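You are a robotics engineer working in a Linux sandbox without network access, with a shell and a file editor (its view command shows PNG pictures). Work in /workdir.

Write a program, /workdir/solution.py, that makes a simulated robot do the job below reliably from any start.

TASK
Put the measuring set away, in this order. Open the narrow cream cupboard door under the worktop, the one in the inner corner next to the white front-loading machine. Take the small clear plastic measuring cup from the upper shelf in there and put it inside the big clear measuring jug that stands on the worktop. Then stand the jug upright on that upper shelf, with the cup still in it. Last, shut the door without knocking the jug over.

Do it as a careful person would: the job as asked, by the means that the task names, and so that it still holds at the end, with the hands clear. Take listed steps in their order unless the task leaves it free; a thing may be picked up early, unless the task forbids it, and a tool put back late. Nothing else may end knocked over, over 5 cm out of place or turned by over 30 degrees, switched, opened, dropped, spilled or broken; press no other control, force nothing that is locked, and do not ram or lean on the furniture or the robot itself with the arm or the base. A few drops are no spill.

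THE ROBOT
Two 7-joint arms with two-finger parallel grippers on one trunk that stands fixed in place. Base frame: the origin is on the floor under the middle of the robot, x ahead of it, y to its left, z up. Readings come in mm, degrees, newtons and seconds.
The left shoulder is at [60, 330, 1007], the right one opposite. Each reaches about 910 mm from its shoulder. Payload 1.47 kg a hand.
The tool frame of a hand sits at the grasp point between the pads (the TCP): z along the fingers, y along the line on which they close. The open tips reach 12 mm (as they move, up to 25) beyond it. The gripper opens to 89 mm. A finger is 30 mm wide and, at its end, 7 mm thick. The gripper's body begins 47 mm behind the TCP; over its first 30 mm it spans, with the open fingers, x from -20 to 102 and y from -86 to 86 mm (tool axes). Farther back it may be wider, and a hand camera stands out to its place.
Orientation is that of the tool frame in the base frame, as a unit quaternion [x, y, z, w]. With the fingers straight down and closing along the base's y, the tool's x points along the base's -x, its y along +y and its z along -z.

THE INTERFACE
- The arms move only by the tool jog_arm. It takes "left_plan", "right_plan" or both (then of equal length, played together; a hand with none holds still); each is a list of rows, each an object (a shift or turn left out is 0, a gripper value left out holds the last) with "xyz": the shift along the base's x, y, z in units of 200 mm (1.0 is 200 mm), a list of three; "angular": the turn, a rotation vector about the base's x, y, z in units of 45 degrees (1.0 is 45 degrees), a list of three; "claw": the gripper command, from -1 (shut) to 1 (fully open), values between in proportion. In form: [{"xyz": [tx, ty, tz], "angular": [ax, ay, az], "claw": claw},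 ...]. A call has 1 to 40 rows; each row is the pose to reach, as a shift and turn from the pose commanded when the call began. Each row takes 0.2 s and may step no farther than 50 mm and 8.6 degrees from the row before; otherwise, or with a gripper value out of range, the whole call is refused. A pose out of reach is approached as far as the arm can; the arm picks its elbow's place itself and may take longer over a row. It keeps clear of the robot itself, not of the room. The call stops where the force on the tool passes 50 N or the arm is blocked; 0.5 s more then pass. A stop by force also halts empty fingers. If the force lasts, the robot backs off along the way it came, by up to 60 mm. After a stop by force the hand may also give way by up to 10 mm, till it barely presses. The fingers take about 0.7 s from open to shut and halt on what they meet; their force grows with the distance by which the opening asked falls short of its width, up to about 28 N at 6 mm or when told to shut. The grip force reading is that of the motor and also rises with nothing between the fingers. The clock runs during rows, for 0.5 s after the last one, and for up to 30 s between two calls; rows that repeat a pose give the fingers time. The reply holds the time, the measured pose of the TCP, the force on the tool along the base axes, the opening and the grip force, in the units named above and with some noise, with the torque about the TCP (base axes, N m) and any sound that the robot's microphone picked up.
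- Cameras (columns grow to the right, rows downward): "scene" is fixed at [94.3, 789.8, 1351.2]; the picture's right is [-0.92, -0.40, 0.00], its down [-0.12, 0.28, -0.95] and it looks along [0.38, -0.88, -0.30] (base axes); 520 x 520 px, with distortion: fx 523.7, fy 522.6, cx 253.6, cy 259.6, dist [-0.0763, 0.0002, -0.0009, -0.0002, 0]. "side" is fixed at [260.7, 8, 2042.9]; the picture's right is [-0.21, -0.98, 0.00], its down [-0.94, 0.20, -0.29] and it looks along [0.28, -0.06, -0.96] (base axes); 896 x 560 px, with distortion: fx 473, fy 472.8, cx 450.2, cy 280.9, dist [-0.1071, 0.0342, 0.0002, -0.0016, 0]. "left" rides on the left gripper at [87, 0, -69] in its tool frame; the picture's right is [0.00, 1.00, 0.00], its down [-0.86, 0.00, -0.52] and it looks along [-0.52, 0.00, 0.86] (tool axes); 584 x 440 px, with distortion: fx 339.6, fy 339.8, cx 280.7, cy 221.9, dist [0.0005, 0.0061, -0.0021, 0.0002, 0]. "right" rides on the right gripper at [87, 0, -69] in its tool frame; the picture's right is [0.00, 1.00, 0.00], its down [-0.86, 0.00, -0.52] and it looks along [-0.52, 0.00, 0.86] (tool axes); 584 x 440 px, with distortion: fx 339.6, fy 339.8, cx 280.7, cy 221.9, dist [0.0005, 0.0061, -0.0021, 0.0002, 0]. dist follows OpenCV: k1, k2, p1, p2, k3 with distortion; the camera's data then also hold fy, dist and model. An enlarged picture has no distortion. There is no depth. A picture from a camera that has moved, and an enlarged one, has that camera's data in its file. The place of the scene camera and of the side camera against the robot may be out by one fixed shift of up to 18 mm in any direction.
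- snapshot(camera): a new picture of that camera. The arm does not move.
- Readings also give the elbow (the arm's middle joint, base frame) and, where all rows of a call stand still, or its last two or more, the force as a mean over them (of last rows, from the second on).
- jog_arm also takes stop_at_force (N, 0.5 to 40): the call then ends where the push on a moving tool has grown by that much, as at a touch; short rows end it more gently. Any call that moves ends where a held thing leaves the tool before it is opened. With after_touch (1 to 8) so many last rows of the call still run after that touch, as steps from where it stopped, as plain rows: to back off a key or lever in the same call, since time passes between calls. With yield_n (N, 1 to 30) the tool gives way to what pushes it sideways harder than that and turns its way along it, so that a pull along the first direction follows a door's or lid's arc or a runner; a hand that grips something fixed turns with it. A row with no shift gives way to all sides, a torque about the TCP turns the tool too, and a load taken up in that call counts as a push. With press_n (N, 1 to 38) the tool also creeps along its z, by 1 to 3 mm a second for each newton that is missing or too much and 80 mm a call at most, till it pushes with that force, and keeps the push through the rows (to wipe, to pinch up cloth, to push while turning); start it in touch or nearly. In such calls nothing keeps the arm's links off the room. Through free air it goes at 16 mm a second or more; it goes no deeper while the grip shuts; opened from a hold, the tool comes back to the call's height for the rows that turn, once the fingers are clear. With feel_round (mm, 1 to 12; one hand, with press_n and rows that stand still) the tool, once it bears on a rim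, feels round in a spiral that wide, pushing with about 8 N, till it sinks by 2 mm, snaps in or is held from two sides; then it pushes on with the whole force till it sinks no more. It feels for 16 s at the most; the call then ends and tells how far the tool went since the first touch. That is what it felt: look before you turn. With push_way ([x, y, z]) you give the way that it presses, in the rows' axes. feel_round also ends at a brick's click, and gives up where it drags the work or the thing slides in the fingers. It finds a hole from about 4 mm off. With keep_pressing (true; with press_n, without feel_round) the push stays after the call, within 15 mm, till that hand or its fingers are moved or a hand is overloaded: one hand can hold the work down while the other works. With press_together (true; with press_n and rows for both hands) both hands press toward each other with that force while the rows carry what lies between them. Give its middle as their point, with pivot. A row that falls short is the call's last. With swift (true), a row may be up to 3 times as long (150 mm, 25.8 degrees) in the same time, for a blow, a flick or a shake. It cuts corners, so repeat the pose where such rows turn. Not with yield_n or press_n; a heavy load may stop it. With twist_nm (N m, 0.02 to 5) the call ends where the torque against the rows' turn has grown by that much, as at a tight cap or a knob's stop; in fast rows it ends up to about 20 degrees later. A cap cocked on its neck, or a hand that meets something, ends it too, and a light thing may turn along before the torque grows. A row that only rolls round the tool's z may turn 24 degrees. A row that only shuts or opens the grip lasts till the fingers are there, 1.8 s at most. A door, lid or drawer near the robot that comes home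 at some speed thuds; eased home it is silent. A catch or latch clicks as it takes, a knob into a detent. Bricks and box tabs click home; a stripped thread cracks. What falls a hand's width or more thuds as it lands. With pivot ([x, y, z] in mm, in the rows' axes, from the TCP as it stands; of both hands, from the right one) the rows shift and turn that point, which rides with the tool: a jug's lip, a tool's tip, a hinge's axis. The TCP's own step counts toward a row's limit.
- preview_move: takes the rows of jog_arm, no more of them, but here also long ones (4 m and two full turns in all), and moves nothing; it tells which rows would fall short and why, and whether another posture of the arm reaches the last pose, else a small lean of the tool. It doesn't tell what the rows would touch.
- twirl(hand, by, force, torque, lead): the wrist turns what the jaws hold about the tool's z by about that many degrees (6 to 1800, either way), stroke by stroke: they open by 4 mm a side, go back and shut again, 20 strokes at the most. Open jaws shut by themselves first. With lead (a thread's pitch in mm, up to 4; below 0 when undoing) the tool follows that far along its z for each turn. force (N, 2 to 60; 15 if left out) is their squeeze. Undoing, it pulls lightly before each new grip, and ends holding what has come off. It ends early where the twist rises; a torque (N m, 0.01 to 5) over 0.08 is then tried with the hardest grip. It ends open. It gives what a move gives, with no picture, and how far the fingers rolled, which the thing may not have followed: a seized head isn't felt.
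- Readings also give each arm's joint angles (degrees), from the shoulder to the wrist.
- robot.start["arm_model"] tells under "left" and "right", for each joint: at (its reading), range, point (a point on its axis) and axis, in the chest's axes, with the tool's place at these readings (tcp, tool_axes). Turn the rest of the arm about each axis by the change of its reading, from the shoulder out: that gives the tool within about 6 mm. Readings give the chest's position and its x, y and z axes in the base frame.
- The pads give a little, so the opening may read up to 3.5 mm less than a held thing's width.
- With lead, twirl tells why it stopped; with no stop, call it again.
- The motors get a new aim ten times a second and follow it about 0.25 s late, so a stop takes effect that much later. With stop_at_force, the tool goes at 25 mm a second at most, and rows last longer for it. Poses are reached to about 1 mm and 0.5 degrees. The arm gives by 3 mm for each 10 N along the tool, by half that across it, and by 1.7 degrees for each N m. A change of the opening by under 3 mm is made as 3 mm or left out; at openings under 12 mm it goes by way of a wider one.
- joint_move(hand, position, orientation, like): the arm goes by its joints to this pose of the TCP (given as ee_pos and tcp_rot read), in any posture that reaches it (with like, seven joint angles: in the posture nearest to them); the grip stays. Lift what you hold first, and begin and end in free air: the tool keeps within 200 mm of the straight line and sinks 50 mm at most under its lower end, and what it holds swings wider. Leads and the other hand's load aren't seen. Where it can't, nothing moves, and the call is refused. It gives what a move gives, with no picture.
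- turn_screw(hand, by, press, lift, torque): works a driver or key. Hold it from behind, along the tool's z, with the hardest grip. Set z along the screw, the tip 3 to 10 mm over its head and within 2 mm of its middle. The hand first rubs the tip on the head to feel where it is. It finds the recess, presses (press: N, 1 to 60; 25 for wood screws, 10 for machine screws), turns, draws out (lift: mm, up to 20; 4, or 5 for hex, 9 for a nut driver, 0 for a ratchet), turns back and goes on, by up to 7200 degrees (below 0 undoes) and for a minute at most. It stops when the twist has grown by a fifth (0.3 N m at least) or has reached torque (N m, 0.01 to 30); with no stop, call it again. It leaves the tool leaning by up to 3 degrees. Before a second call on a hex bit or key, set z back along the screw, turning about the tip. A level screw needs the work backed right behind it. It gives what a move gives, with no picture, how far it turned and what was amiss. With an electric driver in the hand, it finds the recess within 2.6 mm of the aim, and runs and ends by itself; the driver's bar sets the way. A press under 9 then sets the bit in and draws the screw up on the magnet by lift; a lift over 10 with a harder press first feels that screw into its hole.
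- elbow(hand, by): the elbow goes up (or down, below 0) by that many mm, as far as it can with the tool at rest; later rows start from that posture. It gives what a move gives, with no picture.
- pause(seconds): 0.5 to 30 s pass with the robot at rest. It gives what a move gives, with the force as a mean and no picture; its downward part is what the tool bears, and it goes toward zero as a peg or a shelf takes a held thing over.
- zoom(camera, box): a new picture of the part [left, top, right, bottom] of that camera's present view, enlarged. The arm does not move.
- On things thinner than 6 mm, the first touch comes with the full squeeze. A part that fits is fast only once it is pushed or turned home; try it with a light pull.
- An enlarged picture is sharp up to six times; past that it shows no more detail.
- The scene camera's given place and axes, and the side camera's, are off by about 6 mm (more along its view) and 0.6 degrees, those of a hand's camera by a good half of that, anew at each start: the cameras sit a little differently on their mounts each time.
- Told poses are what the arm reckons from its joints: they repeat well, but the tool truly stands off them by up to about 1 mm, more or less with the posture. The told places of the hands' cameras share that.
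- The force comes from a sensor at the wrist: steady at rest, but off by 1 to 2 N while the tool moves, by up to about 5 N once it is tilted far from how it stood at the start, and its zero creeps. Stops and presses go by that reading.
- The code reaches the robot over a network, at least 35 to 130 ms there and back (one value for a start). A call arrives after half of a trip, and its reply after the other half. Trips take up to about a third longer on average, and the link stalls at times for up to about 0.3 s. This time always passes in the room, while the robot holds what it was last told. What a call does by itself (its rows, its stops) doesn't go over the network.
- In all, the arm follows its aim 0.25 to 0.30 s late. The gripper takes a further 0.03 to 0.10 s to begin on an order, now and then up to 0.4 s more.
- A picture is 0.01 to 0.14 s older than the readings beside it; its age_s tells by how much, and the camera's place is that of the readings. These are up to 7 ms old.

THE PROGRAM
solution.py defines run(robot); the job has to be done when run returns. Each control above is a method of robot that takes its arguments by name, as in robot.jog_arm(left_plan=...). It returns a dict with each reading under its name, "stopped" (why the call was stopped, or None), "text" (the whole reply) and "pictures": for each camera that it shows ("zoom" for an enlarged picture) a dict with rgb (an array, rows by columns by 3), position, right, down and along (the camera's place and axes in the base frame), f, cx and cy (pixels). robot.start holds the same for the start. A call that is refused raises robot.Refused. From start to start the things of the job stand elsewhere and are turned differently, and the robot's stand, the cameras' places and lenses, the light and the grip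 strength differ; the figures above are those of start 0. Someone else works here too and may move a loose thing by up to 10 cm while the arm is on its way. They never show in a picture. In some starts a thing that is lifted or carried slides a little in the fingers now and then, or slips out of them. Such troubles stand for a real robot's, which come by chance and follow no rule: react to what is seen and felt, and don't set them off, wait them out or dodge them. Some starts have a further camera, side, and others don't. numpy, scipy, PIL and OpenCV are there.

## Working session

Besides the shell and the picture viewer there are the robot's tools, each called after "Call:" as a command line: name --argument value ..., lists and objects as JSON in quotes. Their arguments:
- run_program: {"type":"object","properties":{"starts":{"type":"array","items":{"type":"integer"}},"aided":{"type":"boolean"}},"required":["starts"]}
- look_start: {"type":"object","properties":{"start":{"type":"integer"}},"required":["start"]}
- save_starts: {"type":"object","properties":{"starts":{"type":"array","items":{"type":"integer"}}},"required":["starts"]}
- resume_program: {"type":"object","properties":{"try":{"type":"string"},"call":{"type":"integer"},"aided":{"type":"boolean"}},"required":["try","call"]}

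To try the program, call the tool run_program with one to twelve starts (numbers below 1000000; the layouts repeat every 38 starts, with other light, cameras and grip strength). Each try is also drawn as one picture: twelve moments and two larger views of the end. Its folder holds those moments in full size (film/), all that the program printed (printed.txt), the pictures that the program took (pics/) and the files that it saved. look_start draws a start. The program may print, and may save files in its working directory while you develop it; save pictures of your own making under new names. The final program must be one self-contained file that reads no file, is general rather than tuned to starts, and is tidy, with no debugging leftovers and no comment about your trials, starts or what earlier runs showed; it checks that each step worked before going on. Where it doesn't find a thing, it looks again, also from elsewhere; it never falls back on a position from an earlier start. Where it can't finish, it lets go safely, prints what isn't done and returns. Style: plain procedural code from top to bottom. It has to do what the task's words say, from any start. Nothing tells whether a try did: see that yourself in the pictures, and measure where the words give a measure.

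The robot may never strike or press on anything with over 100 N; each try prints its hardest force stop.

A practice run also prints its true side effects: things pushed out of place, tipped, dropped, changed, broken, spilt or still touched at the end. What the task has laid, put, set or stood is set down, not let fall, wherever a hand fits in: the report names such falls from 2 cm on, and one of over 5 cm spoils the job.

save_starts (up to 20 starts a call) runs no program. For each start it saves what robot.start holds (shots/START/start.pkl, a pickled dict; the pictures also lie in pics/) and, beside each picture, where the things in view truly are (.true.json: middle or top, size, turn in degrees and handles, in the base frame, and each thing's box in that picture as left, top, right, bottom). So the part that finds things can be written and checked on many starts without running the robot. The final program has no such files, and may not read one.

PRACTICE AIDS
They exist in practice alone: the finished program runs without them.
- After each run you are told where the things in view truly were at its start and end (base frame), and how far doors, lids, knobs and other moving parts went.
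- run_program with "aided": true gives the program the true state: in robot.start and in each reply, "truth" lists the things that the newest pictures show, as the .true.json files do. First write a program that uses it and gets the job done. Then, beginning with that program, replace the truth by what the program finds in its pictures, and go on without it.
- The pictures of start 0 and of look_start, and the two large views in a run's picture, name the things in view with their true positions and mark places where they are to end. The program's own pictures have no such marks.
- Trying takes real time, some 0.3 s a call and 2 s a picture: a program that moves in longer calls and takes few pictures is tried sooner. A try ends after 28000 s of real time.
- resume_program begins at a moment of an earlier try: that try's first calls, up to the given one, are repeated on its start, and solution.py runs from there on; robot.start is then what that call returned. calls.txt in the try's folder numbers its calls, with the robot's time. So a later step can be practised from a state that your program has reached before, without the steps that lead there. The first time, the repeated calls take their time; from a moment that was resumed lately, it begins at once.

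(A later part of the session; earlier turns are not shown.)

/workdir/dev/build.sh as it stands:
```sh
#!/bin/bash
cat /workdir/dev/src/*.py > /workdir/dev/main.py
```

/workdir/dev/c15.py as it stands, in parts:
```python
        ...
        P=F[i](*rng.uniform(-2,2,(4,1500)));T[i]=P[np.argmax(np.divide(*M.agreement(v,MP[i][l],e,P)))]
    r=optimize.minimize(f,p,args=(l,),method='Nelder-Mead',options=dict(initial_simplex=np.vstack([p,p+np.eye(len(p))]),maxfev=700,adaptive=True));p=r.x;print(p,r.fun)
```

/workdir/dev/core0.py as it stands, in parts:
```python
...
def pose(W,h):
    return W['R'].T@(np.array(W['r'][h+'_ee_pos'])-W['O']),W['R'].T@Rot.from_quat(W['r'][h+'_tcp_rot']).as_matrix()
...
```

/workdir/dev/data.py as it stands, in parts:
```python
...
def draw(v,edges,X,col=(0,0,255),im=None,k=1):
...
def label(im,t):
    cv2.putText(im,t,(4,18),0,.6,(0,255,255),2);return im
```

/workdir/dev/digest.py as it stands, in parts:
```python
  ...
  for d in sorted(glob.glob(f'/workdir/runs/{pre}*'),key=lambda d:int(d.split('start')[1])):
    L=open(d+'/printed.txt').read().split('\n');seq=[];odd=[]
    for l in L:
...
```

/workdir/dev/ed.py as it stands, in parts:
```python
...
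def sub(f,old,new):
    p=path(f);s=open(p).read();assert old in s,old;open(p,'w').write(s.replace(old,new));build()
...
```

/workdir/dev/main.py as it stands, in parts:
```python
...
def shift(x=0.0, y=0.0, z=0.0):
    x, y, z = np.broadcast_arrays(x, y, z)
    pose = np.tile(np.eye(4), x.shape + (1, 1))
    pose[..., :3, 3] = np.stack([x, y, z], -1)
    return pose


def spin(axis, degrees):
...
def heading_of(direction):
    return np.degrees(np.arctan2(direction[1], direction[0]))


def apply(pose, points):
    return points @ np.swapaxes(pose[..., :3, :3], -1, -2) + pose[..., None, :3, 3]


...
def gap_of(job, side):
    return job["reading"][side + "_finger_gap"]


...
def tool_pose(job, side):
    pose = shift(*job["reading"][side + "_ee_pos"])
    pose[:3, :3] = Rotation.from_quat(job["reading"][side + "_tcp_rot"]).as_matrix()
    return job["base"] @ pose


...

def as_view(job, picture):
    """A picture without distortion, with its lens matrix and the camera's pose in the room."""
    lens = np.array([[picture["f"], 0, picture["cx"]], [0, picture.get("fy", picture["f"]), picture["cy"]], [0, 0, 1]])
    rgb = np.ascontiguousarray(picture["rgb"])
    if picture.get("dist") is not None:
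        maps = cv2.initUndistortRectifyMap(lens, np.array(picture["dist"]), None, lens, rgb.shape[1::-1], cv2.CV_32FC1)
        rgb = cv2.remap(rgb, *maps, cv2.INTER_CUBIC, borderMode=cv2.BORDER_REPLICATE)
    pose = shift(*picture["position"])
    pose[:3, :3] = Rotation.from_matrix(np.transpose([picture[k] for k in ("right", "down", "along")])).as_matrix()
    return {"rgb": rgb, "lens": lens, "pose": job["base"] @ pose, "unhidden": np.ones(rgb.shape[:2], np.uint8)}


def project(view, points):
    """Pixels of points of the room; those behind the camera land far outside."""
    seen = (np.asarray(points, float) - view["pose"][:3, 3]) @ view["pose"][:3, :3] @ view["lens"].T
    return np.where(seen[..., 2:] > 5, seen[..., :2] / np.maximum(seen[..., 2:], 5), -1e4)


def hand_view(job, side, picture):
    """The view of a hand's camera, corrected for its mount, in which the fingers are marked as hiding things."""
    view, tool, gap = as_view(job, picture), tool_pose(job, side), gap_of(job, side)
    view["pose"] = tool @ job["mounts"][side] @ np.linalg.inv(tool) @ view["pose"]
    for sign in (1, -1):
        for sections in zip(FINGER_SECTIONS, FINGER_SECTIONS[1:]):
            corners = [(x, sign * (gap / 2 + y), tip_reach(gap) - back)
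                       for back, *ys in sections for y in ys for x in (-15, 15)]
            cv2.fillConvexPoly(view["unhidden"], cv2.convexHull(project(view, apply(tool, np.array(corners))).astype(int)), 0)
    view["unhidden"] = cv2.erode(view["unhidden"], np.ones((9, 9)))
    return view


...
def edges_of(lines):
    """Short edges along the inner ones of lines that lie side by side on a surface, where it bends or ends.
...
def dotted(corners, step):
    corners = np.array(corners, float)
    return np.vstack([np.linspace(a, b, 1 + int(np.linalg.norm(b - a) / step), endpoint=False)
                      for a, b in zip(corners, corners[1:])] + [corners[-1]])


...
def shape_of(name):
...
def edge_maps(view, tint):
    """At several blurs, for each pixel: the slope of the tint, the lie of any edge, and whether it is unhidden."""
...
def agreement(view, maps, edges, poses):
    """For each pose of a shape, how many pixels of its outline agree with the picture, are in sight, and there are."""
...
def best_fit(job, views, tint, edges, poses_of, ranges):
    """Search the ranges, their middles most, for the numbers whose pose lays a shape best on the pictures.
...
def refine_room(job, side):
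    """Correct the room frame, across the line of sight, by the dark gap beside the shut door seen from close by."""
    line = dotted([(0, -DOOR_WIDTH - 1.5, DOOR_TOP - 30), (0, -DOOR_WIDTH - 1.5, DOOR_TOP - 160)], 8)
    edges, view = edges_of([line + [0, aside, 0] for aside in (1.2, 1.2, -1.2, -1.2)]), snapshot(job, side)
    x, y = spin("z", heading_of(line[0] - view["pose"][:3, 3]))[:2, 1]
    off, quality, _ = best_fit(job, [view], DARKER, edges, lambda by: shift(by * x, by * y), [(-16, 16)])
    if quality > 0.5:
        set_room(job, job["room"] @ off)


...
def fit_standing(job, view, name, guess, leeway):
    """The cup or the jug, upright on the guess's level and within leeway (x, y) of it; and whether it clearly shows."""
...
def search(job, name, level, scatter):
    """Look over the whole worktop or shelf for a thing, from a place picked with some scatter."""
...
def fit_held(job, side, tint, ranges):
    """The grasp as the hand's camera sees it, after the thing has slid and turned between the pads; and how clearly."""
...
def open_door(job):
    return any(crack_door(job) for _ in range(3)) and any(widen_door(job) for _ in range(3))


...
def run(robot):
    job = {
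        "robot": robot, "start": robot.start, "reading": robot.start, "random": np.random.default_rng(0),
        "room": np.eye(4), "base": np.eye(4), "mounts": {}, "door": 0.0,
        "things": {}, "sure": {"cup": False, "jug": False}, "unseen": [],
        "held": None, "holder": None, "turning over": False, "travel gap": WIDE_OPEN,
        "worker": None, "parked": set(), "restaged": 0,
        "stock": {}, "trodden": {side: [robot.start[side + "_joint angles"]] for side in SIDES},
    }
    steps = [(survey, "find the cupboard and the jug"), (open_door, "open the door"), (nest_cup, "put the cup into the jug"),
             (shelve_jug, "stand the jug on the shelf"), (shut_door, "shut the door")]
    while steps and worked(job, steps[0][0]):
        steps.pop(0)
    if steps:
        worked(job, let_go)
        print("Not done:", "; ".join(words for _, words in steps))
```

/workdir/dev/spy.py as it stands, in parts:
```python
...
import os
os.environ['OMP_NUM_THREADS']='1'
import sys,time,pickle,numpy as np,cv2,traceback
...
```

View /workdir/dev/m1.png

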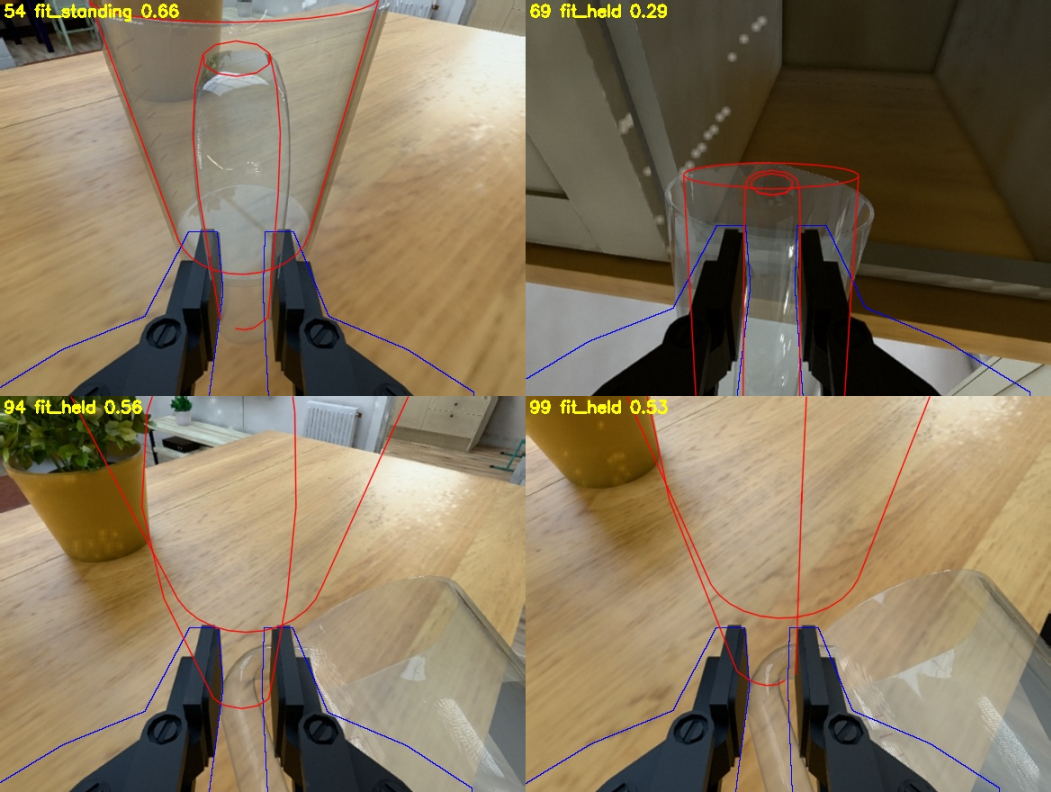

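```bash
cd /workdir/dev; python - <<'E'
import pickle,numpy as np,main as M,glob
np.set_printoptions(precision=1,suppress=True)
for f in sorted(glob.glob('../runs/029_start108/w0[5-9]*.pkl')):
    w=pickle.load(open(f,'rb'));j=w['truth']['measuring jug'];b=np.linalg.inv(w['room'])
    print(f[-22:],{k:v for k,v in j.items() if k not in('name','box')})
    print('   centre',M.apply(b,np.array([j['centre']],float)),'handle',M.apply(b,np.array(j['handles'],float)),'tool',None if w['tool'] is None else (w['tool'][:3,3],w['tool'][:3,2],w['tool'][:3,0]))
    if w['tool'] is not None: print('   in tool: centre',M.apply(np.linalg.inv(w['tool'])@b,np.array([j['centre']],float)),'handle',M.apply(np.linalg.inv(w['tool'])@b,np.array(j['handles'],float)), 'planned', M.apply(np.linalg.inv(w['held'][1]),np.array([[15,0,72.6],[94.9,0,79.5]])))
E
```

```text
/w050_fit_standing.pkl {'centre': [624.0, -352.0, 1008.0], 'size': [173.0, 120.0, 145.0], 'yaw': 96.0, 'tilt': 0, 'foot_top_z': [936.0, 1081.0], 'handles': [[615.0, -272.0, 1016.0]]}
   centre [[ 183.7 -333.  1008. ]] handle [[ 120.4 -283.3 1016. ]] tool None
/w054_fit_standing.pkl {'centre': [624.0, -352.0, 1009.0], 'size': [173.0, 120.0, 145.0], 'yaw': 97.0, 'tilt': 0, 'foot_top_z': [936.0, 1081.0], 'handles': [[614.0, -273.0, 1016.0]]}
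   centre [[ 183.7 -333.  1009. ]] handle [[ 120.4 -284.7 1016. ]] tool None
t108/w069_fit_held.pkl {'centre': [493.0, -128.0, 826.0], 'size': [173.0, 120.0, 145.0], 'yaw': 124.0, 'tilt': 157, 'foot_top_z': [720.0, 931.0], 'handles': [[454.0, -68.0, 789.0]]}
   centre [[ -67.8 -269.1  826. ]] handle [[-137.9 -254.7  789. ]] tool (array([-107.5, -254.4,  744. ]), array([ 1. , -0.1,  0.2]), array([ 0.2, -0. , -1. ]))
   in tool: centre [[-72.3  -8.2  56.7]] handle [[-50.   -4.8 -20.6]] planned [[21.3  0.  87.3]
 [14.3  0.   7.4]]
t108/w094_fit_held.pkl {'centre': [490.0, -255.0, 1026.0], 'size': [173.0, 120.0, 145.0], 'yaw': 16.0, 'tilt': 82, 'foot_top_z': [926.0, 1127.0], 'handles': [[562.0, -243.0, 1061.0]]}
   centre [[  20.6 -360.4 1026. ]] handle [[  62.5 -300.7 1061. ]] tool (array([  87.1, -317.3, 1077.9]), array([ 0.6, -0.7, -0.2]), array([ 0.1, -0.1,  1. ]))
   in tool: centre [[-53.1  78.4  -1.8]] handle [[-21.6   7.7 -25.4]] planned [[21.3  0.  87.3]
 [14.3  0.   7.4]]
t108/w099_fit_held.pkl {'centre': [488.0, -248.0, 1014.0], 'size': [173.0, 120.0, 145.0], 'yaw': 9.0, 'tilt': 96, 'foot_top_z': [915.0, 1114.0], 'handles': [[561.0, -244.0, 1049.0]]}
   centre [[  14.2 -356.9 1014. ]] handle [[  62.6 -302.1 1049. ]] tool (array([  89.7, -321.8, 1058.1]), array([ 0.6, -0.7, -0.4]), array([ 0.3, -0.3,  0.9]))
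   in tool: centre [[-49.6  80.1  -2.7]] handle [[-22.    7.5 -25.9]] planned [[59.   0.4 67.7]
 [32.1 -0.  -7.8]]
```

```bash
cd /workdir/dev; python - <<'E'
import pickle,numpy as np,main as M,glob
np.set_printoptions(precision=1,suppress=True)
for d in sorted(glob.glob('../runs/02[89]_*')):
    f=sorted(glob.glob(d+'/job*open_door.pkl'))
    if f:
        j=pickle.load(open(f[0],'rb'));p=j['start']['pictures']['right'];print(d[8:],j['mounts']['left'][:3,3],j['mounts']['right'][:3,3],p['f'],p['rgb'].shape,j['start']['right_finger_gap'])
E
sed -n 1,40p data.py
```

```text
028_start10 [-4.3  0.3 -0.3] [-2.4 -0.5 -2.3] 339.6 (440, 584, 3) 88.8
028_start11 [ 0.6 -1.8 -3.1] [-4.8  1.9  2.3] 339.6 (440, 584, 3) 88.7
028_start12 [-1.6  1.8  0.8] [-2.1 -1.2  3.2] 339.6 (440, 584, 3) 88.8
028_start13 [ 3.1  2.1 -7.7] [ 2.   5.3 -3.3] 339.6 (440, 584, 3) 88.8
028_start15 [-3.7 -0.8  5.5] [ 2.5 -2.9  0.3] 339.6 (440, 584, 3) 88.9
028_start17 [-1.1 -0.  -0.5] [-2.1  0.5  4.6] 339.6 (440, 584, 3) 88.9
028_start26 [ 3.5 -2.4 -4.2] [-0.3 -2.3  1.4] 339.6 (440, 584, 3) 88.9
028_start3 [ 0.1  0.5 -5.1] [-0.7  0.5 -0. ] 339.6 (440, 584, 3) 88.9
028_start37 [ 0.1 -0.8  2.9] [-0.4  2.6  3. ] 339.6 (440, 584, 3) 88.8
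028_start6 [-0.6  4.3 -3.1] [-2.5  2.1  0.2] 339.6 (440, 584, 3) 88.7
028_start7 [2.5 1.1 1.7] [2.  1.4 1.8] 339.6 (440, 584, 3) 88.8
028_start8 [ 1.5 -0.6  1.8] [ 1.2  0.5 -5. ] 339.6 (440, 584, 3) 88.7
029_start100 [2.1 3.6 0.3] [ 1.6 -0.9 -2.5] 339.6 (440, 584, 3) 88.8
029_start101 [-2.5  5.2  1.2] [-2.2 -6.3  2.8] 339.6 (440, 584, 3) 88.7
029_start103 [-2.  -2.6  3.3] [-2.7 -1.6  1.2] 339.6 (440, 584, 3) 88.8
029_start104 [-0.9  3.5 -2.2] [ 3.9 -0.9  2.2] 339.6 (440, 584, 3) 88.8
029_start108 [-1.3 -0.9  2.9] [-0.3  4.3 -1.7] 339.6 (440, 584, 3) 88.8
029_start78 [ 0.9  2.5 -5.5] [ 6.6  3.8 -5.1] 339.6 (440, 584, 3) 88.8
029_start90 [  6.7  -0.7 -10.7] [1.2 0.6 4.7] 339.6 (440, 584, 3) 88.8
029_start92 [ 7.5 -1.5 -9.8] [ 1.5 -4.6  1.1] 339.6 (440, 584, 3) 88.7
029_start94 [ 5.3  1.7 -8.3] [-0.9 -0.7  3.5] 339.6 (440, 584, 3) 88.9
029_start95 [ 0.9  0.4 -2.6] [-0.  -0.7 -1.1] 339.6 (440, 584, 3) 88.7
029_start96 [ 6.1 -2.2 -3.9] [ 3.1 -3.7 -3.6] 339.6 (440, 584, 3) 88.9
029_start99 [-0.9 -0.6 -1.5] [-4.3  4.7 -0.2] 339.6 (440, 584, 3) 88.8
from sim import *
import glob,cv2,mont
def views(name,runs='*'):
    for f in sorted(glob.glob(f'/workdir/runs/{runs}/v*_{name}.pkl')):
        v=pickle.load(open(f,'rb'));v['file']=f;yield v
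def true_jug(v): return true_things(v['layout'],v['truth'])['jug']
def true_cup(v):
    c=v['truth']['egg water measure'];return np.linalg.inv(room_of(v['layout']))@M.shift(*c['centre'][:2],c['foot_top_z'][0])
def plane(v,X,a,b,ra,rb,fix,res=0.3,g=10):
    A=np.arange(ra[0],ra[1],res);B=np.arange(rb[1],rb[0],-res);P=np.full((len(B),len(A),3),float(fix));P[...,a]=A[None];P[...,b]=B[:,None]
    im=M.sample(v['rgb'],M.project(v,P@X[:3,:3].T+X[:3,3]))[:,:,::-1].copy();o=im.copy()
    for k in range(-1000,1000,g):
        x=int((k-ra[0])/res);y=int((rb[1]-k)/res);c=(255,0,0) if k%(5*g)==0 else (255,255,0)
        cv2.line(o,(x,0),(x,9999),c,1);cv2.line(o,(0,y),(9999,y),c,1)
    im=cv2.addWeighted(im,.85,o,.15,0)
    for k in range(-1000,1000,5*g):
        cv2.putText(im,str(k),(int((k-ra[0])/res),12),0,.45,(0,0,255),1);cv2.putText(im,str(k),(0,int((rb[1]-k)/res)),0,.45,(0,0,255),1)
    return im
def draw(v,edges,X,col=(0,0,255),im=None,k=1):
    if im is None:
        im=v['rgb'][:,:,::-1].copy()
        if 'unhidden' in v: im[cv2.morphologyEx(v['unhidden'],cv2.MORPH_GRADIENT,np.ones((2,2)))>0]=(255,0,0)
        im=cv2.resize(im,None,fx=k,fy=k,interpolation=cv2.INTER_CUBIC)
    eye=(np.linalg.inv(X)@v['pose'])[:3,3];s=sum(np.sign(((eye-edges[:,0])*edges[:,f]).sum(1)) for f in (2,3))
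    for a,b in M.project(v,M.apply(X,edges[s!=0,:2])):
        if min(a.min(),b.min())>-5000: cv2.line(im,tuple((((a+.5)*k-.5)*16).astype(int)),tuple((((b+.5)*k-.5)*16).astype(int)),col,1,cv2.LINE_AA,4)
    return im
import re,os
MO=pickle.load(open('/workdir/dev/mounts.pkl','rb'))
def cal(v):
    if 'unhidden' in v: return v
    s=int(re.search(r'start(\d+)',v['file']).group(1));job={'base':np.linalg.inv(v['room']),'reading':v['reading'],'mounts':MO[s]}
    h=min(M.SIDES,key=lambda h:np.linalg.norm((M.tool_pose(job,h)@M.CAMERA-v['pose'])[:3,3]));P=v['room']@v['pose'];K=v['lens']
    pic={'rgb':v['rgb'],'f':K[0,0],'fy':K[1,1],'cx':K[0,2],'cy':K[1,2],'position':P[:3,3],'right':P[:3,0],'down':P[:3,1],'along':P[:3,2]}
    return {**v,**M.hand_view(job,h,pic),'tool':M.tool_pose(job,h),'gap':M.gap_of(job,h),'tag':v['file'].split('runs/')[1].replace('_start','s').replace('.pkl','')}
J={'random':np.random.default_rng(0)}
np.set_printoptions(precision=2,suppress=True,linewidth=200)
def stats(R):
    R=np.array(R);print('n',len(R));print('med',np.median(R,0));print('std',R.std(0));print('min',R.min(0));print('max',R.max(0))
def label(im,t):
```

```bash
cd /workdir/dev; cat > c9.py <<'E'
import pickle,numpy as np,main as M,glob,data,cv2,sys
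np.set_printoptions(precision=1,suppress=True)
ims=[]
for s in sys.argv[1:]:
    j=pickle.load(open(sorted(glob.glob(f'../runs/{s}/job*open_door.pkl'))[0],'rb'));j['reading']=j['start'];side='right'
    p=j['start']['pictures'][side];print({k:v for k,v in p.items() if k!='rgb'})
    outline=M.dotted(M.FINGER_OUTLINE,2)+[0,M.gap_of(j,side)/2,0]
    edges=np.vstack([M.edges_of([l.mean(0),l,l]) for l in (outline,outline*[1,-1,1])])
    v=M.hand_view(j,side,p);del v['unhidden']
    im=data.draw(v,edges,M.tool_pose(j,side),k=2)[560:];ims.append(data.label(im,s))
cv2.imwrite('m1.png',np.vstack(ims))
E
python c9.py 029_start78 029_start108 029_start95
```

```text
{'position': array([ 149.7, -218.7, 1393. ]), 'right': array([ 0.,  1., -0.]), 'down': array([ 0.9, -0. ,  0.5]), 'along': array([ 0.5, -0. , -0.9]), 'f': 339.6, 'cx': 280.7, 'cy': 221.9, 'fy': 339.8, 'dist': array([ 0.,  0., -0.,  0.,  0.]), 'model': 'radial', 'age_s': 0.041}
{'position': array([ 211.9, -254.1, 1342.9]), 'right': array([-0.,  1., -0.]), 'down': array([0.9, 0. , 0.5]), 'along': array([ 0.5, -0. , -0.9]), 'f': 339.6, 'cx': 280.7, 'cy': 221.9, 'fy': 339.8, 'dist': array([ 0.,  0., -0.,  0.,  0.]), 'model': 'radial', 'age_s': 0.101}
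{'position': array([ 231.1, -227. , 1343.1]), 'right': array([-0.,  1.,  0.]), 'down': array([ 0.9, -0. ,  0.5]), 'along': array([ 0.5,  0. , -0.9]), 'f': 339.6, 'cx': 280.7, 'cy': 221.9, 'fy': 339.8, 'dist': array([ 0.,  0., -0.,  0.,  0.]), 'model': 'radial', 'age_s': 0.056}
```

View /workdir/dev/m1.png

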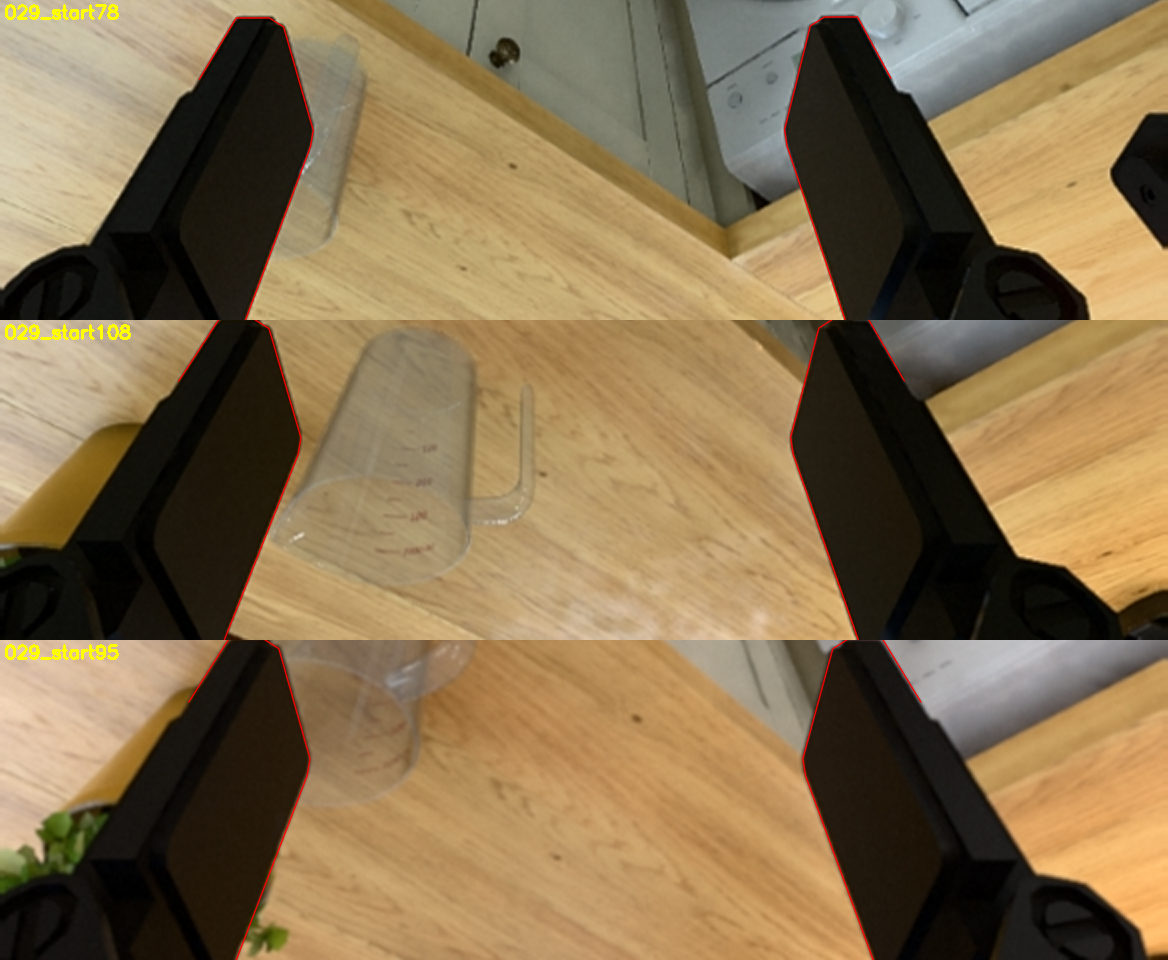

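```bash
cd /workdir/dev; cat > c10.py <<'E'
import os
os.environ['OMP_NUM_THREADS']='1'
import pickle,numpy as np,main as M,glob,data,cv2,sys
from scipy import optimize
np.set_printoptions(precision=2,suppress=True,linewidth=200)
E=M.shape_of('jug')
def truej(w):
    t=w['truth'].get('measuring jug');b=np.linalg.inv(w['room'])
    if not t or t['tilt']>1: return None
    c=M.apply(b,np.array([t['centre']],float))[0];h=M.apply(b,np.array(t['handles'],float))[0];a=M.heading_of(h-c);c=c-15.2*M.spin('z',a)[:3,0]
    return M.shift(c[0],c[1],t['foot_top_z'][0])@M.spin('z',a)
P=(np.linalg.inv(M.CAMERA)@[0,0,5,1])[:3]
def D(p): return M.shift(*P)@M.spin('x',p[0])@M.spin('y',p[1])@M.spin('z',p[2])@M.shift(*-P)
out={}
for d in sorted(glob.glob('../runs/'+sys.argv[1])):
    W=[]
    for f in sorted(glob.glob(d+'/w*fit_standing.pkl')):
        w=pickle.load(open(f,'rb'))
        if w['name']!='jug' or w['fit'][1]<.4: continue
        X=truej(w)
        if X is None or np.linalg.norm((X-w['fit'][0])[:3,3])>25: continue
        n=int(f.split('/w')[-1][:3]);line=[l for l in open(d+'/printed.txt') if f'[{n}] ' in l and 'camera' in l][0]
        if 'right' in line: W.append((w,X,M.edge_maps(w,M.GREYER)))
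    W=W[:10]
    if not W: continue
    def cost(p,l):
        r=[M.agreement({**w,'pose':w['pose']@D(p)},m[l],E,X[None]) for w,X,m in W];return -np.mean([a[0]/(b[0]+30) for a,b,c in r])
    p=np.zeros(3)
    for l in (0,1): p=optimize.minimize(cost,p,args=(l,),method='Nelder-Mead',options=dict(initial_simplex=p+np.vstack([np.zeros(3),np.eye(3)*.6]),xatol=.01)).x
    print(d[8:],len(W),p,round(cost(np.zeros(3),1),3),round(cost(p,1),3),flush=True);out[d[8:]]=p
pickle.dump(out,open('rot.pkl','wb'))
E
python c10.py '02[89]_*'
```

```text
028_start10 10 [-0.3  -0.3  -0.29] -0.333 -0.395
028_start11 10 [-0.43 -0.38  0.12] -0.318 -0.393
028_start12 10 [-0.2   0.02  0.35] -0.381 -0.392
028_start15 6 [ 0.37 -0.28  0.04] -0.373 -0.411
028_start17 10 [ 0.14  0.08 -0.44] -0.411 -0.422
028_start3 10 [-1.18  0.39  1.18] -0.241 -0.422
028_start37 8 [ 0.07 -0.53 -0.53] -0.268 -0.365
028_start6 8 [-0.64  0.15 -0.14] -0.311 -0.4
028_start7 7 [-1.33  0.9  -0.45] -0.29 -0.441
028_start8 8 [ 0.23  0.09 -0.11] -0.478 -0.494
029_start100 7 [-0.64  0.49 -0.06] -0.302 -0.33
029_start101 10 [-0.92 -0.25  0.83] -0.28 -0.352
029_start103 10 [ 0.08 -0.08 -0.26] -0.289 -0.294
029_start104 10 [-0.48  0.29  1.41] -0.285 -0.365
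029_start108 4 [-0.76  0.01 -1.95] -0.183 -0.355
029_start78 1 [-1.51 -1.79 -0.39] -0.175 -0.438
029_start90 7 [-0.42  0.19 -0.4 ] -0.287 -0.299
029_start92 9 [-0.38  0.34  0.78] -0.336 -0.382
029_start94 10 [-0.33  1.01 -0.74] -0.224 -0.265
029_start95 10 [-0.8   1.51  0.8 ] -0.2 -0.341
029_start96 8 [-0.5   0.29  0.55] -0.347 -0.386
029_start99 10 [-0.87 -0.69 -0.18] -0.333 -0.41
```

```bash
cd /workdir/dev; cat > c11.py <<'E'
import pickle,numpy as np,main as M,glob,data,cv2,sys
E=M.shape_of('jug')
def truej(w):
    t=w['truth'].get('measuring jug');b=np.linalg.inv(w['room'])
    c=M.apply(b,np.array([t['centre']],float))[0];h=M.apply(b,np.array(t['handles'],float))[0];a=M.heading_of(h-c);c=c-15.2*M.spin('z',a)[:3,0]
    return M.shift(c[0],c[1],t['foot_top_z'][0])@M.spin('z',a)
ims=[]
for a in sys.argv[1:]:
    r,n=a.split(':');w=pickle.load(open(glob.glob(f'../runs/{r}/w{int(n):03d}*')[0],'rb'));print(w['truth']['measuring jug']['size'])
    ims.append(data.label(cv2.resize(data.draw(w,E,truej(w)),(584,440)),a))
cv2.imwrite('m1.png',np.vstack([np.hstack(ims[i:i+2]) for i in range(0,len(ims),2)]))
E
python c11.py 029_start78:49 029_start108:50 029_start95:160 029_start108:7
```

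```text
[173.0, 120.0, 145.0]
[173.0, 120.0, 145.0]
[173.0, 120.0, 145.0]
[173.0, 120.0, 145.0]
```

View /workdir/dev/m1.png

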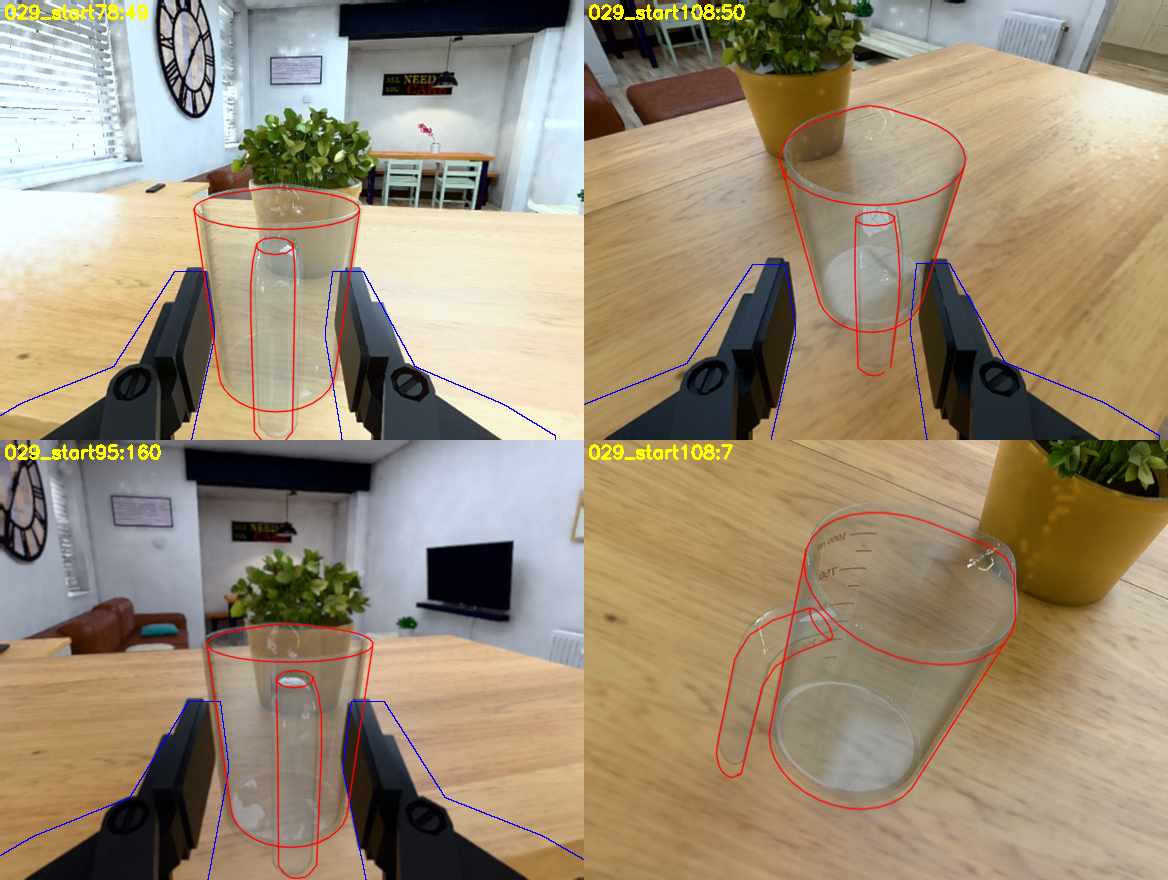

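```bash
cd /workdir/dev; python - <<'E'
import pickle,numpy as np,main as M,glob,json,cv2
np.set_printoptions(precision=3,suppress=True,linewidth=200)
for s in ('029_start108','029_start95','029_start78'):
    j=pickle.load(open(sorted(glob.glob(f'../runs/{s}/job*open_door.pkl'))[0],'rb'));j['reading']=j['start']
    print(s);print(j['mounts']['right'][:3])
    v=M.as_view(j,j['start']['pictures']['right']);T=M.tool_pose(j,'right');print('told start',(np.linalg.inv(T)@v['pose'])[:3].ravel())
    v=M.hand_view(j,'right',j['start']['pictures']['right']);print('tips',M.project(v,M.apply(T,np.array([[15,44.4,10.5],[15,-44.4,10.5],[15,24,20],[15,-24,20]]))).ravel())
    for f in sorted(glob.glob(f'../runs/{s}/w*fit_held.pkl'))[:2]:
        w=pickle.load(open(f,'rb'));print('later',(np.linalg.inv(w['tool'])@w['pose'])[:3].ravel(),w['lens'].ravel())
E
grep -n "def calibrate_camera" -A9 main.py
```

```text
029_start108
[[ 1.    -0.     0.    -0.336]
 [ 0.     1.    -0.     4.333]
 [ 0.    -0.     1.    -1.747]]
told start [  0.     -0.856  -0.518  87.203   1.     -0.      0.001  -1.511  -0.001  -0.518   0.856 -71.294]
tips [410.099 278.854 132.601 278.991 341.798 260.617 202.237 260.676]
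later [ -0.002  -0.856  -0.517  84.84    1.     -0.002  -0.      2.806  -0.001  -0.517   0.856 -70.044] [339.6   0.  280.7   0.  339.8 221.9   0.    0.    1. ]
later [ -0.     -0.855  -0.518  88.084   1.      0.002  -0.003   4.929   0.004  -0.518   0.855 -69.649] [339.6   0.  280.7   0.  339.8 221.9   0.    0.    1. ]
029_start95
[[ 1.    -0.    -0.    -0.034]
 [-0.     1.    -0.    -0.697]
 [ 0.    -0.     1.    -1.058]]
told start [  0.001  -0.855  -0.518  86.358   1.      0.      0.001   1.642  -0.     -0.518   0.855 -71.17 ]
tips [417.378 279.118 137.41  279.014 348.005 260.643 207.285 260.585]
later [ -0.001  -0.856  -0.518  84.842   1.     -0.002   0.      0.829  -0.001  -0.518   0.856 -71.518] [339.6   0.  280.7   0.  339.8 221.9   0.    0.    1. ]
later [ -0.001  -0.856  -0.516  88.355   1.      0.     -0.002  -1.127   0.002  -0.516   0.856 -71.296] [339.6   0.  280.7   0.  339.8 221.9   0.    0.    1. ]
029_start78
[[ 1.    -0.     0.     6.59 ]
 [-0.     1.     0.     3.766]
 [ 0.     0.     1.    -5.097]]
told start [ -0.002  -0.856  -0.517  86.002   1.     -0.002  -0.001  -0.928   0.     -0.517   0.856 -70.1  ]
tips [405.788 288.027 140.027 288.457 340.407 269.973 206.361 270.201]
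908:def calibrate_camera(job, side):
909-    """Find how a hand's camera sits on its mount, by where it sees the open fingers."""
910-    outline = dotted(FINGER_OUTLINE, 2) + [0, gap_of(job, side) / 2, 0]
911-    edges = np.vstack([edges_of([line.mean(0), line, line]) for line in (outline, outline * [1, -1, 1])])
912-    view, tool = as_view(job, job["start"]["pictures"][side]), tool_pose(job, side)
913-    seen, quality, _ = best_fit(job, [view], DARKER, edges, lambda *off: tool @ shift(*off), [(-16, 16)] * 3)
914-    job["mounts"][side] = np.linalg.inv(seen) @ tool if quality > 0.5 else np.eye(4)
915-
916-
917-def fit_room(job, views):
```

```bash
cd /workdir/dev; cat > wv.py <<'E'
"""Saved views of spy runs, with the camera also reckoned from the tool's reading."""
import os
os.environ['OMP_NUM_THREADS']='1'
import pickle,numpy as np,main as M,glob,re
np.set_printoptions(precision=2,suppress=True,linewidth=200)
def truth(w,name):
    t=w['truth'].get({'jug':'measuring jug','cup':'egg water measure'}[name]);b=np.linalg.inv(w['room'])
    if not t or t['tilt']>1: return None
    c=M.apply(b,np.array([t['centre']],float))[0];a=0
    if name=='jug': h=M.apply(b,np.array(t['handles'],float))[0];a=M.heading_of(h-c);c=c-15.2*M.spin('z',a)[:3,0]
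    return M.shift(c[0],c[1],t['foot_top_z'][0])@M.spin('z',a)
def views(pat,who='fit_standing'):
  for d in sorted(glob.glob('/workdir/runs/'+pat)):
    js=sorted(glob.glob(d+'/job*open_door.pkl'))
    if not js: continue
    j=pickle.load(open(js[0],'rb'));j['reading']=j['start'];C={h:np.linalg.inv(M.tool_pose(j,h))@M.as_view(j,j['start']['pictures'][h])['pose'] for h in M.SIDES}
    P={};last={}
    for l in open(d+'/printed.txt'):
        m=re.match(r'  \[(\d+)\] (\w+) (\{.*?\})',l)
        if not m: continue
        h='left' if 'left' in m[3] else 'right';p=re.search(r' p \[(.*?)\]',l)
        if p: last[h]=np.array(p[1].split(),float)
        elif h in last: P[int(m[1])]=h,last[h],m[2]
    for f in sorted(glob.glob(d+f'/w*{who}.pkl')):
        n=int(f.split('/w')[-1][:3])
        if n not in P: continue
        w=pickle.load(open(f,'rb'));h,p,kind=P[n];K=j['mounts'][h]@C[h];T=w['pose']@np.linalg.inv(K)
        w['off']=T[:3,3]-p;T[:3,3]=p;w['rigid']=T@K;w['side']=h;w['kind']=kind;w['run']=d.split('/')[-1];w['n']=n;w['T']=T;w['C']=C[h]
        yield w
E
python - <<'E'
from wv import *
for r in ('029_start108','029_start101'):
  for w in views(r):
    if w['kind']=='snapshot':
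        told=w['off']+w['T'][:3,:3]@(w['C'][:3,3]-M.CAMERA[:3,3]);print(r,w['n'],w['side'],'room',told,'tool',w['T'][:3,:3].T@told)
E
cat > c12.py <<'E'
from wv import *
import sys
J={'random':np.random.default_rng(0)};R={}
for w in views(sys.argv[1]):
    X=truth(w,w['name'])
    if X is None or np.linalg.norm((X-w['fit'][0])[:3,3])>30 or (w['run'].endswith('95') and w['n']>200): continue
    P,ok=M.fit_standing(J,{**w,'pose':w['rigid']},w['name'],w['fit'][0],(50,50))
    R.setdefault((w['name'],int(X[2,3])>800,w['kind']),[]).append([np.linalg.norm((w['fit'][0]-X)[:2,3]),np.linalg.norm((P-X)[:2,3])])
for k,v in R.items(): print(k,len(v),'med',np.median(v,0),'90%',np.percentile(v,90,0),'max',np.max(v,0))
E
(python c12.py '029_*' > o1.txt &) ; python c12.py '028_*'; sleep 20; cat o1.txt
```

```text
029_start108 6 right room [-0.02 -1.13  1.31] tool [ 0.78  1.46 -0.51]
029_start108 32 right room [ 0.19 -1.14  1.66] tool [ 1.28 -1.38 -0.74]
029_start108 41 right room [ 0.53 -1.35  1.67] tool [0.05 2.2  0.18]
029_start108 50 right room [ 1.23 -1.36  0.89] tool [1.19 0.28 1.63]
029_start108 54 right room [ 1.02 -0.83  1.14] tool [ 1.35 -0.01  1.09]
029_start101 5 right room [0.47 0.85 0.96] tool [ 1.24 -0.02  0.57]
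029_start101 27 right room [0.56 1.06 1.59] tool [-1.55  0.62 -1.09]
029_start101 34 right room [0.27 1.09 0.94] tool [ 0.96 -1.05 -0.34]
029_start101 54 right room [-0.06  1.96  0.98] tool [ 0.56 -1.94 -0.85]
029_start101 65 right room [0.55 0.84 1.16] tool [ 1.49 -0.33 -0.06]
029_start101 69 right room [0.22 0.91 1.45] tool [ 1.57 -0.54 -0.44]
029_start101 79 right room [0.41 0.87 1.09] tool [1.43 0.27 0.04]
029_start101 84 right room [1.06 1.26 1.63] tool [-1.07  1.25 -1.63]
029_start101 95 right room [0.54 0.73 0.65] tool [ 0.68 -0.57 -0.68]
029_start101 100 right room [0.58 0.83 1.44] tool [ 0.75 -0.62 -1.47]
029_start101 105 right room [0.43 1.22 0.99] tool [-0.43 -1.05 -1.18]
029_start101 109 right room [0.13 1.23 1.49] tool [-0.54 -0.79 -1.68]
029_start101 117 right room [0.44 0.89 1.89] tool [ 1.26 -0.18 -1.72]
029_start101 122 right room [0.47 1.38 1.05] tool [ 1.28 -1.17  0.47]
029_start101 126 right room [0.46 1.2  1.14] tool [ 1.35 -0.98  0.39]
029_start101 153 right room [0.12 1.55 1.38] tool [ 1.46 -1.48  0.05]
('jug', True, 'snapshot') 76 med [2.38 1.48] 90% [6.76 3.21] max [14.74 13.08]
('jug', True, 'zoom') 13 med [3.57 2.87] 90% [7.1  6.09] max [13.37 11.6 ]
('cup', False, 'snapshot') 51 med [4.57 3.72] 90% [7.55 6.83] max [8.59 7.59]
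('cup', False, 'zoom') 50 med [3.47 2.68] 90% [5.43 4.84] max [7.32 6.39]
('cup', True, 'snapshot') 36 med [1.7  1.46] 90% [3.41 2.28] max [4.28 2.65]
('cup', True, 'zoom') 36 med [1.67 1.22] 90% [3.43 2.12] max [4.27 2.77]
('jug', False, 'snapshot') 12 med [3.72 2.99] 90% [5.75 5.2 ] max [6.68 7.01]
('jug', False, 'zoom') 10 med [3.98 2.93] 90% [8.54 6.26] max [9.03 8.74]
('jug', True, 'snapshot') 97 med [3.82 1.62] 90% [10.91  6.2 ] max [16.25 15.23]
('jug', True, 'zoom') 14 med [4.7  3.44] 90% [11.08  7.74] max [11.42  9.53]
('cup', False, 'snapshot') 44 med [3.68 3.5 ] 90% [6.87 5.59] max [9.03 6.83]
('cup', False, 'zoom') 46 med [3.55 2.89] 90% [7.59 5.16] max [10.02  6.16]
('cup', True, 'snapshot') 27 med [2.07 1.4 ] 90% [3.74 2.47] max [5.29 3.14]
('cup', True, 'zoom') 27 med [1.86 1.22] 90% [3.36 1.93] max [5.65 3.59]
('jug', False, 'snapshot') 9 med [3.68 3.39] 90% [6.81 6.81] max [11.93  7.69]
('jug', False, 'zoom') 5 med [3.44 2.32] 90% [7.77 5.82] max [10.55  6.94]
```

```bash
cd /workdir/dev; cp -r src src_029; cat ed.py | head -30; grep -ln "mounts" *.py | tr '\n' ' '; python - <<'E'
from ed import *
sub('40','''    """The view of a hand's camera, corrected for its mount, in which the fingers are marked as hiding things."""
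    view, tool, gap = as_view(job, picture), tool_pose(job, side), gap_of(job, side)
    view["pose"] = tool @ job["mounts"][side] @ np.linalg.inv(tool) @ view["pose"]
''','''    """The view of a hand's camera, in which the fingers are marked as hiding things."""
    view, tool, gap = as_view(job, side, picture), tool_pose(job, side), gap_of(job, side)
''')
sub('40','''def as_view(job, picture):
    """A picture without distortion,''','''def as_view(job, side, picture):
    """A hand's picture without distortion,''')
sub('40','''    pose = shift(*picture["position"])
    pose[:3, :3] = Rotation.from_matrix(np.transpose([picture[k] for k in ("right", "down", "along")])).as_matrix()
    return {"rgb": rgb, "lens": lens, "pose": job["base"] @ pose,''','''    pose = tool_pose(job, side) @ job["cameras"][side]
    axes = Rotation.from_matrix(np.transpose([picture[k] for k in ("right", "down", "along")]))
    pose[:3, :3] = job["base"][:3, :3] @ axes.as_matrix()
    return {"rgb": rgb, "lens": lens, "pose": pose,''')
sub('48','as_view(job, job["start"]','as_view(job, side, job["start"]')
sub('48','''    job["mounts"][side] = np.linalg.inv(seen) @ tool if quality > 0.5 else np.eye(4)
''','''    if quality > 0.5:
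        job["cameras"][side] = np.linalg.inv(seen) @ view["pose"]
''')
sub('80','"mounts": {}','"cameras": {side: CAMERA for side in SIDES}')
E
cat > c13.py <<'E'
from wv import *
import sys
J={'random':np.random.default_rng(0)};R={};E=M.shape_of('jug')
for w in views(sys.argv[1]):
    X=truth(w,w['name'])
    if w['name']!='jug' or X is None or np.linalg.norm((X-w['fit'][0])[:3,3])>30 or (w['run'].endswith('95') and w['n']>300): continue
    v={**w,'pose':w['rigid']};g=w['fit'][0];e=[]
    for zz in (0,4,8):
        P,q,s=M.best_fit(J,[v],M.GREYER,E,lambda x,y,z,t:M.shift(x,y,z)@g@M.spin('z',t),[(-50,50),(-50,50),(-zz,zz),(-190,190)]);e+=[np.linalg.norm((P-X)[:2,3]),q]
    R.setdefault((int(X[2,3])>800,w['kind']),[]).append(e)
    if max(e[::2])>7: print(w['run'],w['n'],w['kind'],np.array(e),'dist',np.linalg.norm(v['pose'][:3,3]-X[:3,3]).round(),'share',round(s,2),flush=True)
for k,v in R.items(): print(k,len(v),'med',np.median(v,0),'90%',np.percentile(v,90,0),'max',np.max(v,0))
E
(python c13.py '029_*' > o1.txt &) ; python c13.py '028_*'; sleep 45; cat o1.txt
```

```text
"""put(file, text): replace the top-level functions defined in text; drop(file, names); sub(file, old, new)"""
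import re,subprocess
def span(s,name):
    m=re.search(r'^def '+name+r'\(',s,re.M)
    if not m: return None
    n=re.search(r'^(def |# ----|[A-Z_]+[ ,])',s[m.end():],re.M)
    return m.start(),(m.end()+n.start() if n else len(s))
def path(f):
    import glob;return glob.glob('/workdir/dev/src/'+f+'*')[0]
def put(f,text,after=None):
    p=path(f);s=open(p).read();last=after
    for part in re.split(r'^(?=def )',text,flags=re.M)[1:]:
        name=re.match(r'def (\w+)',part).group(1);part=part.rstrip()+'\n\n\n';sp=span(s,name)
        if sp is None: e=span(s,last)[1] if last else len(s);sp=(e,e)
        s=s[:sp[0]]+part+s[sp[1]:];last=name
    open(p,'w').write(s);build()
def drop(f,*names):
    p=path(f);s=open(p).read()
    for n in names: a,b=span(s,n);s=s[:a]+s[b:]
    open(p,'w').write(s);build()
def sub(f,old,new):
    p=path(f);s=open(p).read();assert old in s,old;open(p,'w').write(s.replace(old,new));build()
def build(): subprocess.run('/workdir/dev/build.sh')
c6.py c7.py c8.py data.py main.py sim.py wv.py Traceback (most recent call last):
  File "/workdir/dev/c13.py", line 4, in <module>
    for w in views(sys.argv[1]):
             ~~~~~^^^^^^^^^^^^^
  File "/workdir/dev/wv.py", line 16, in views
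    j=pickle.load(open(js[0],'rb'));j['reading']=j['start'];C={h:np.linalg.inv(M.tool_pose(j,h))@M.as_view(j,j['start']['pictures'][h])['pose'] for h in M.SIDES}
                                                                                                 ~~~~~~~~~^^^^^^^^^^^^^^^^^^^^^^^^^^^^^
TypeError: as_view() missing 1 required positional argument: 'picture'
Traceback (most recent call last):
  File "/workdir/dev/c13.py", line 4, in <module>
    for w in views(sys.argv[1]):
             ~~~~~^^^^^^^^^^^^^
  File "/workdir/dev/wv.py", line 16, in views
    j=pickle.load(open(js[0],'rb'));j['reading']=j['start'];C={h:np.linalg.inv(M.tool_pose(j,h))@M.as_view(j,j['start']['pictures'][h])['pose'] for h in M.SIDES}
                                                                                                 ~~~~~~~~~^^^^^^^^^^^^^^^^^^^^^^^^^^^^^
TypeError: as_view() missing 1 required positional argument: 'picture'
```

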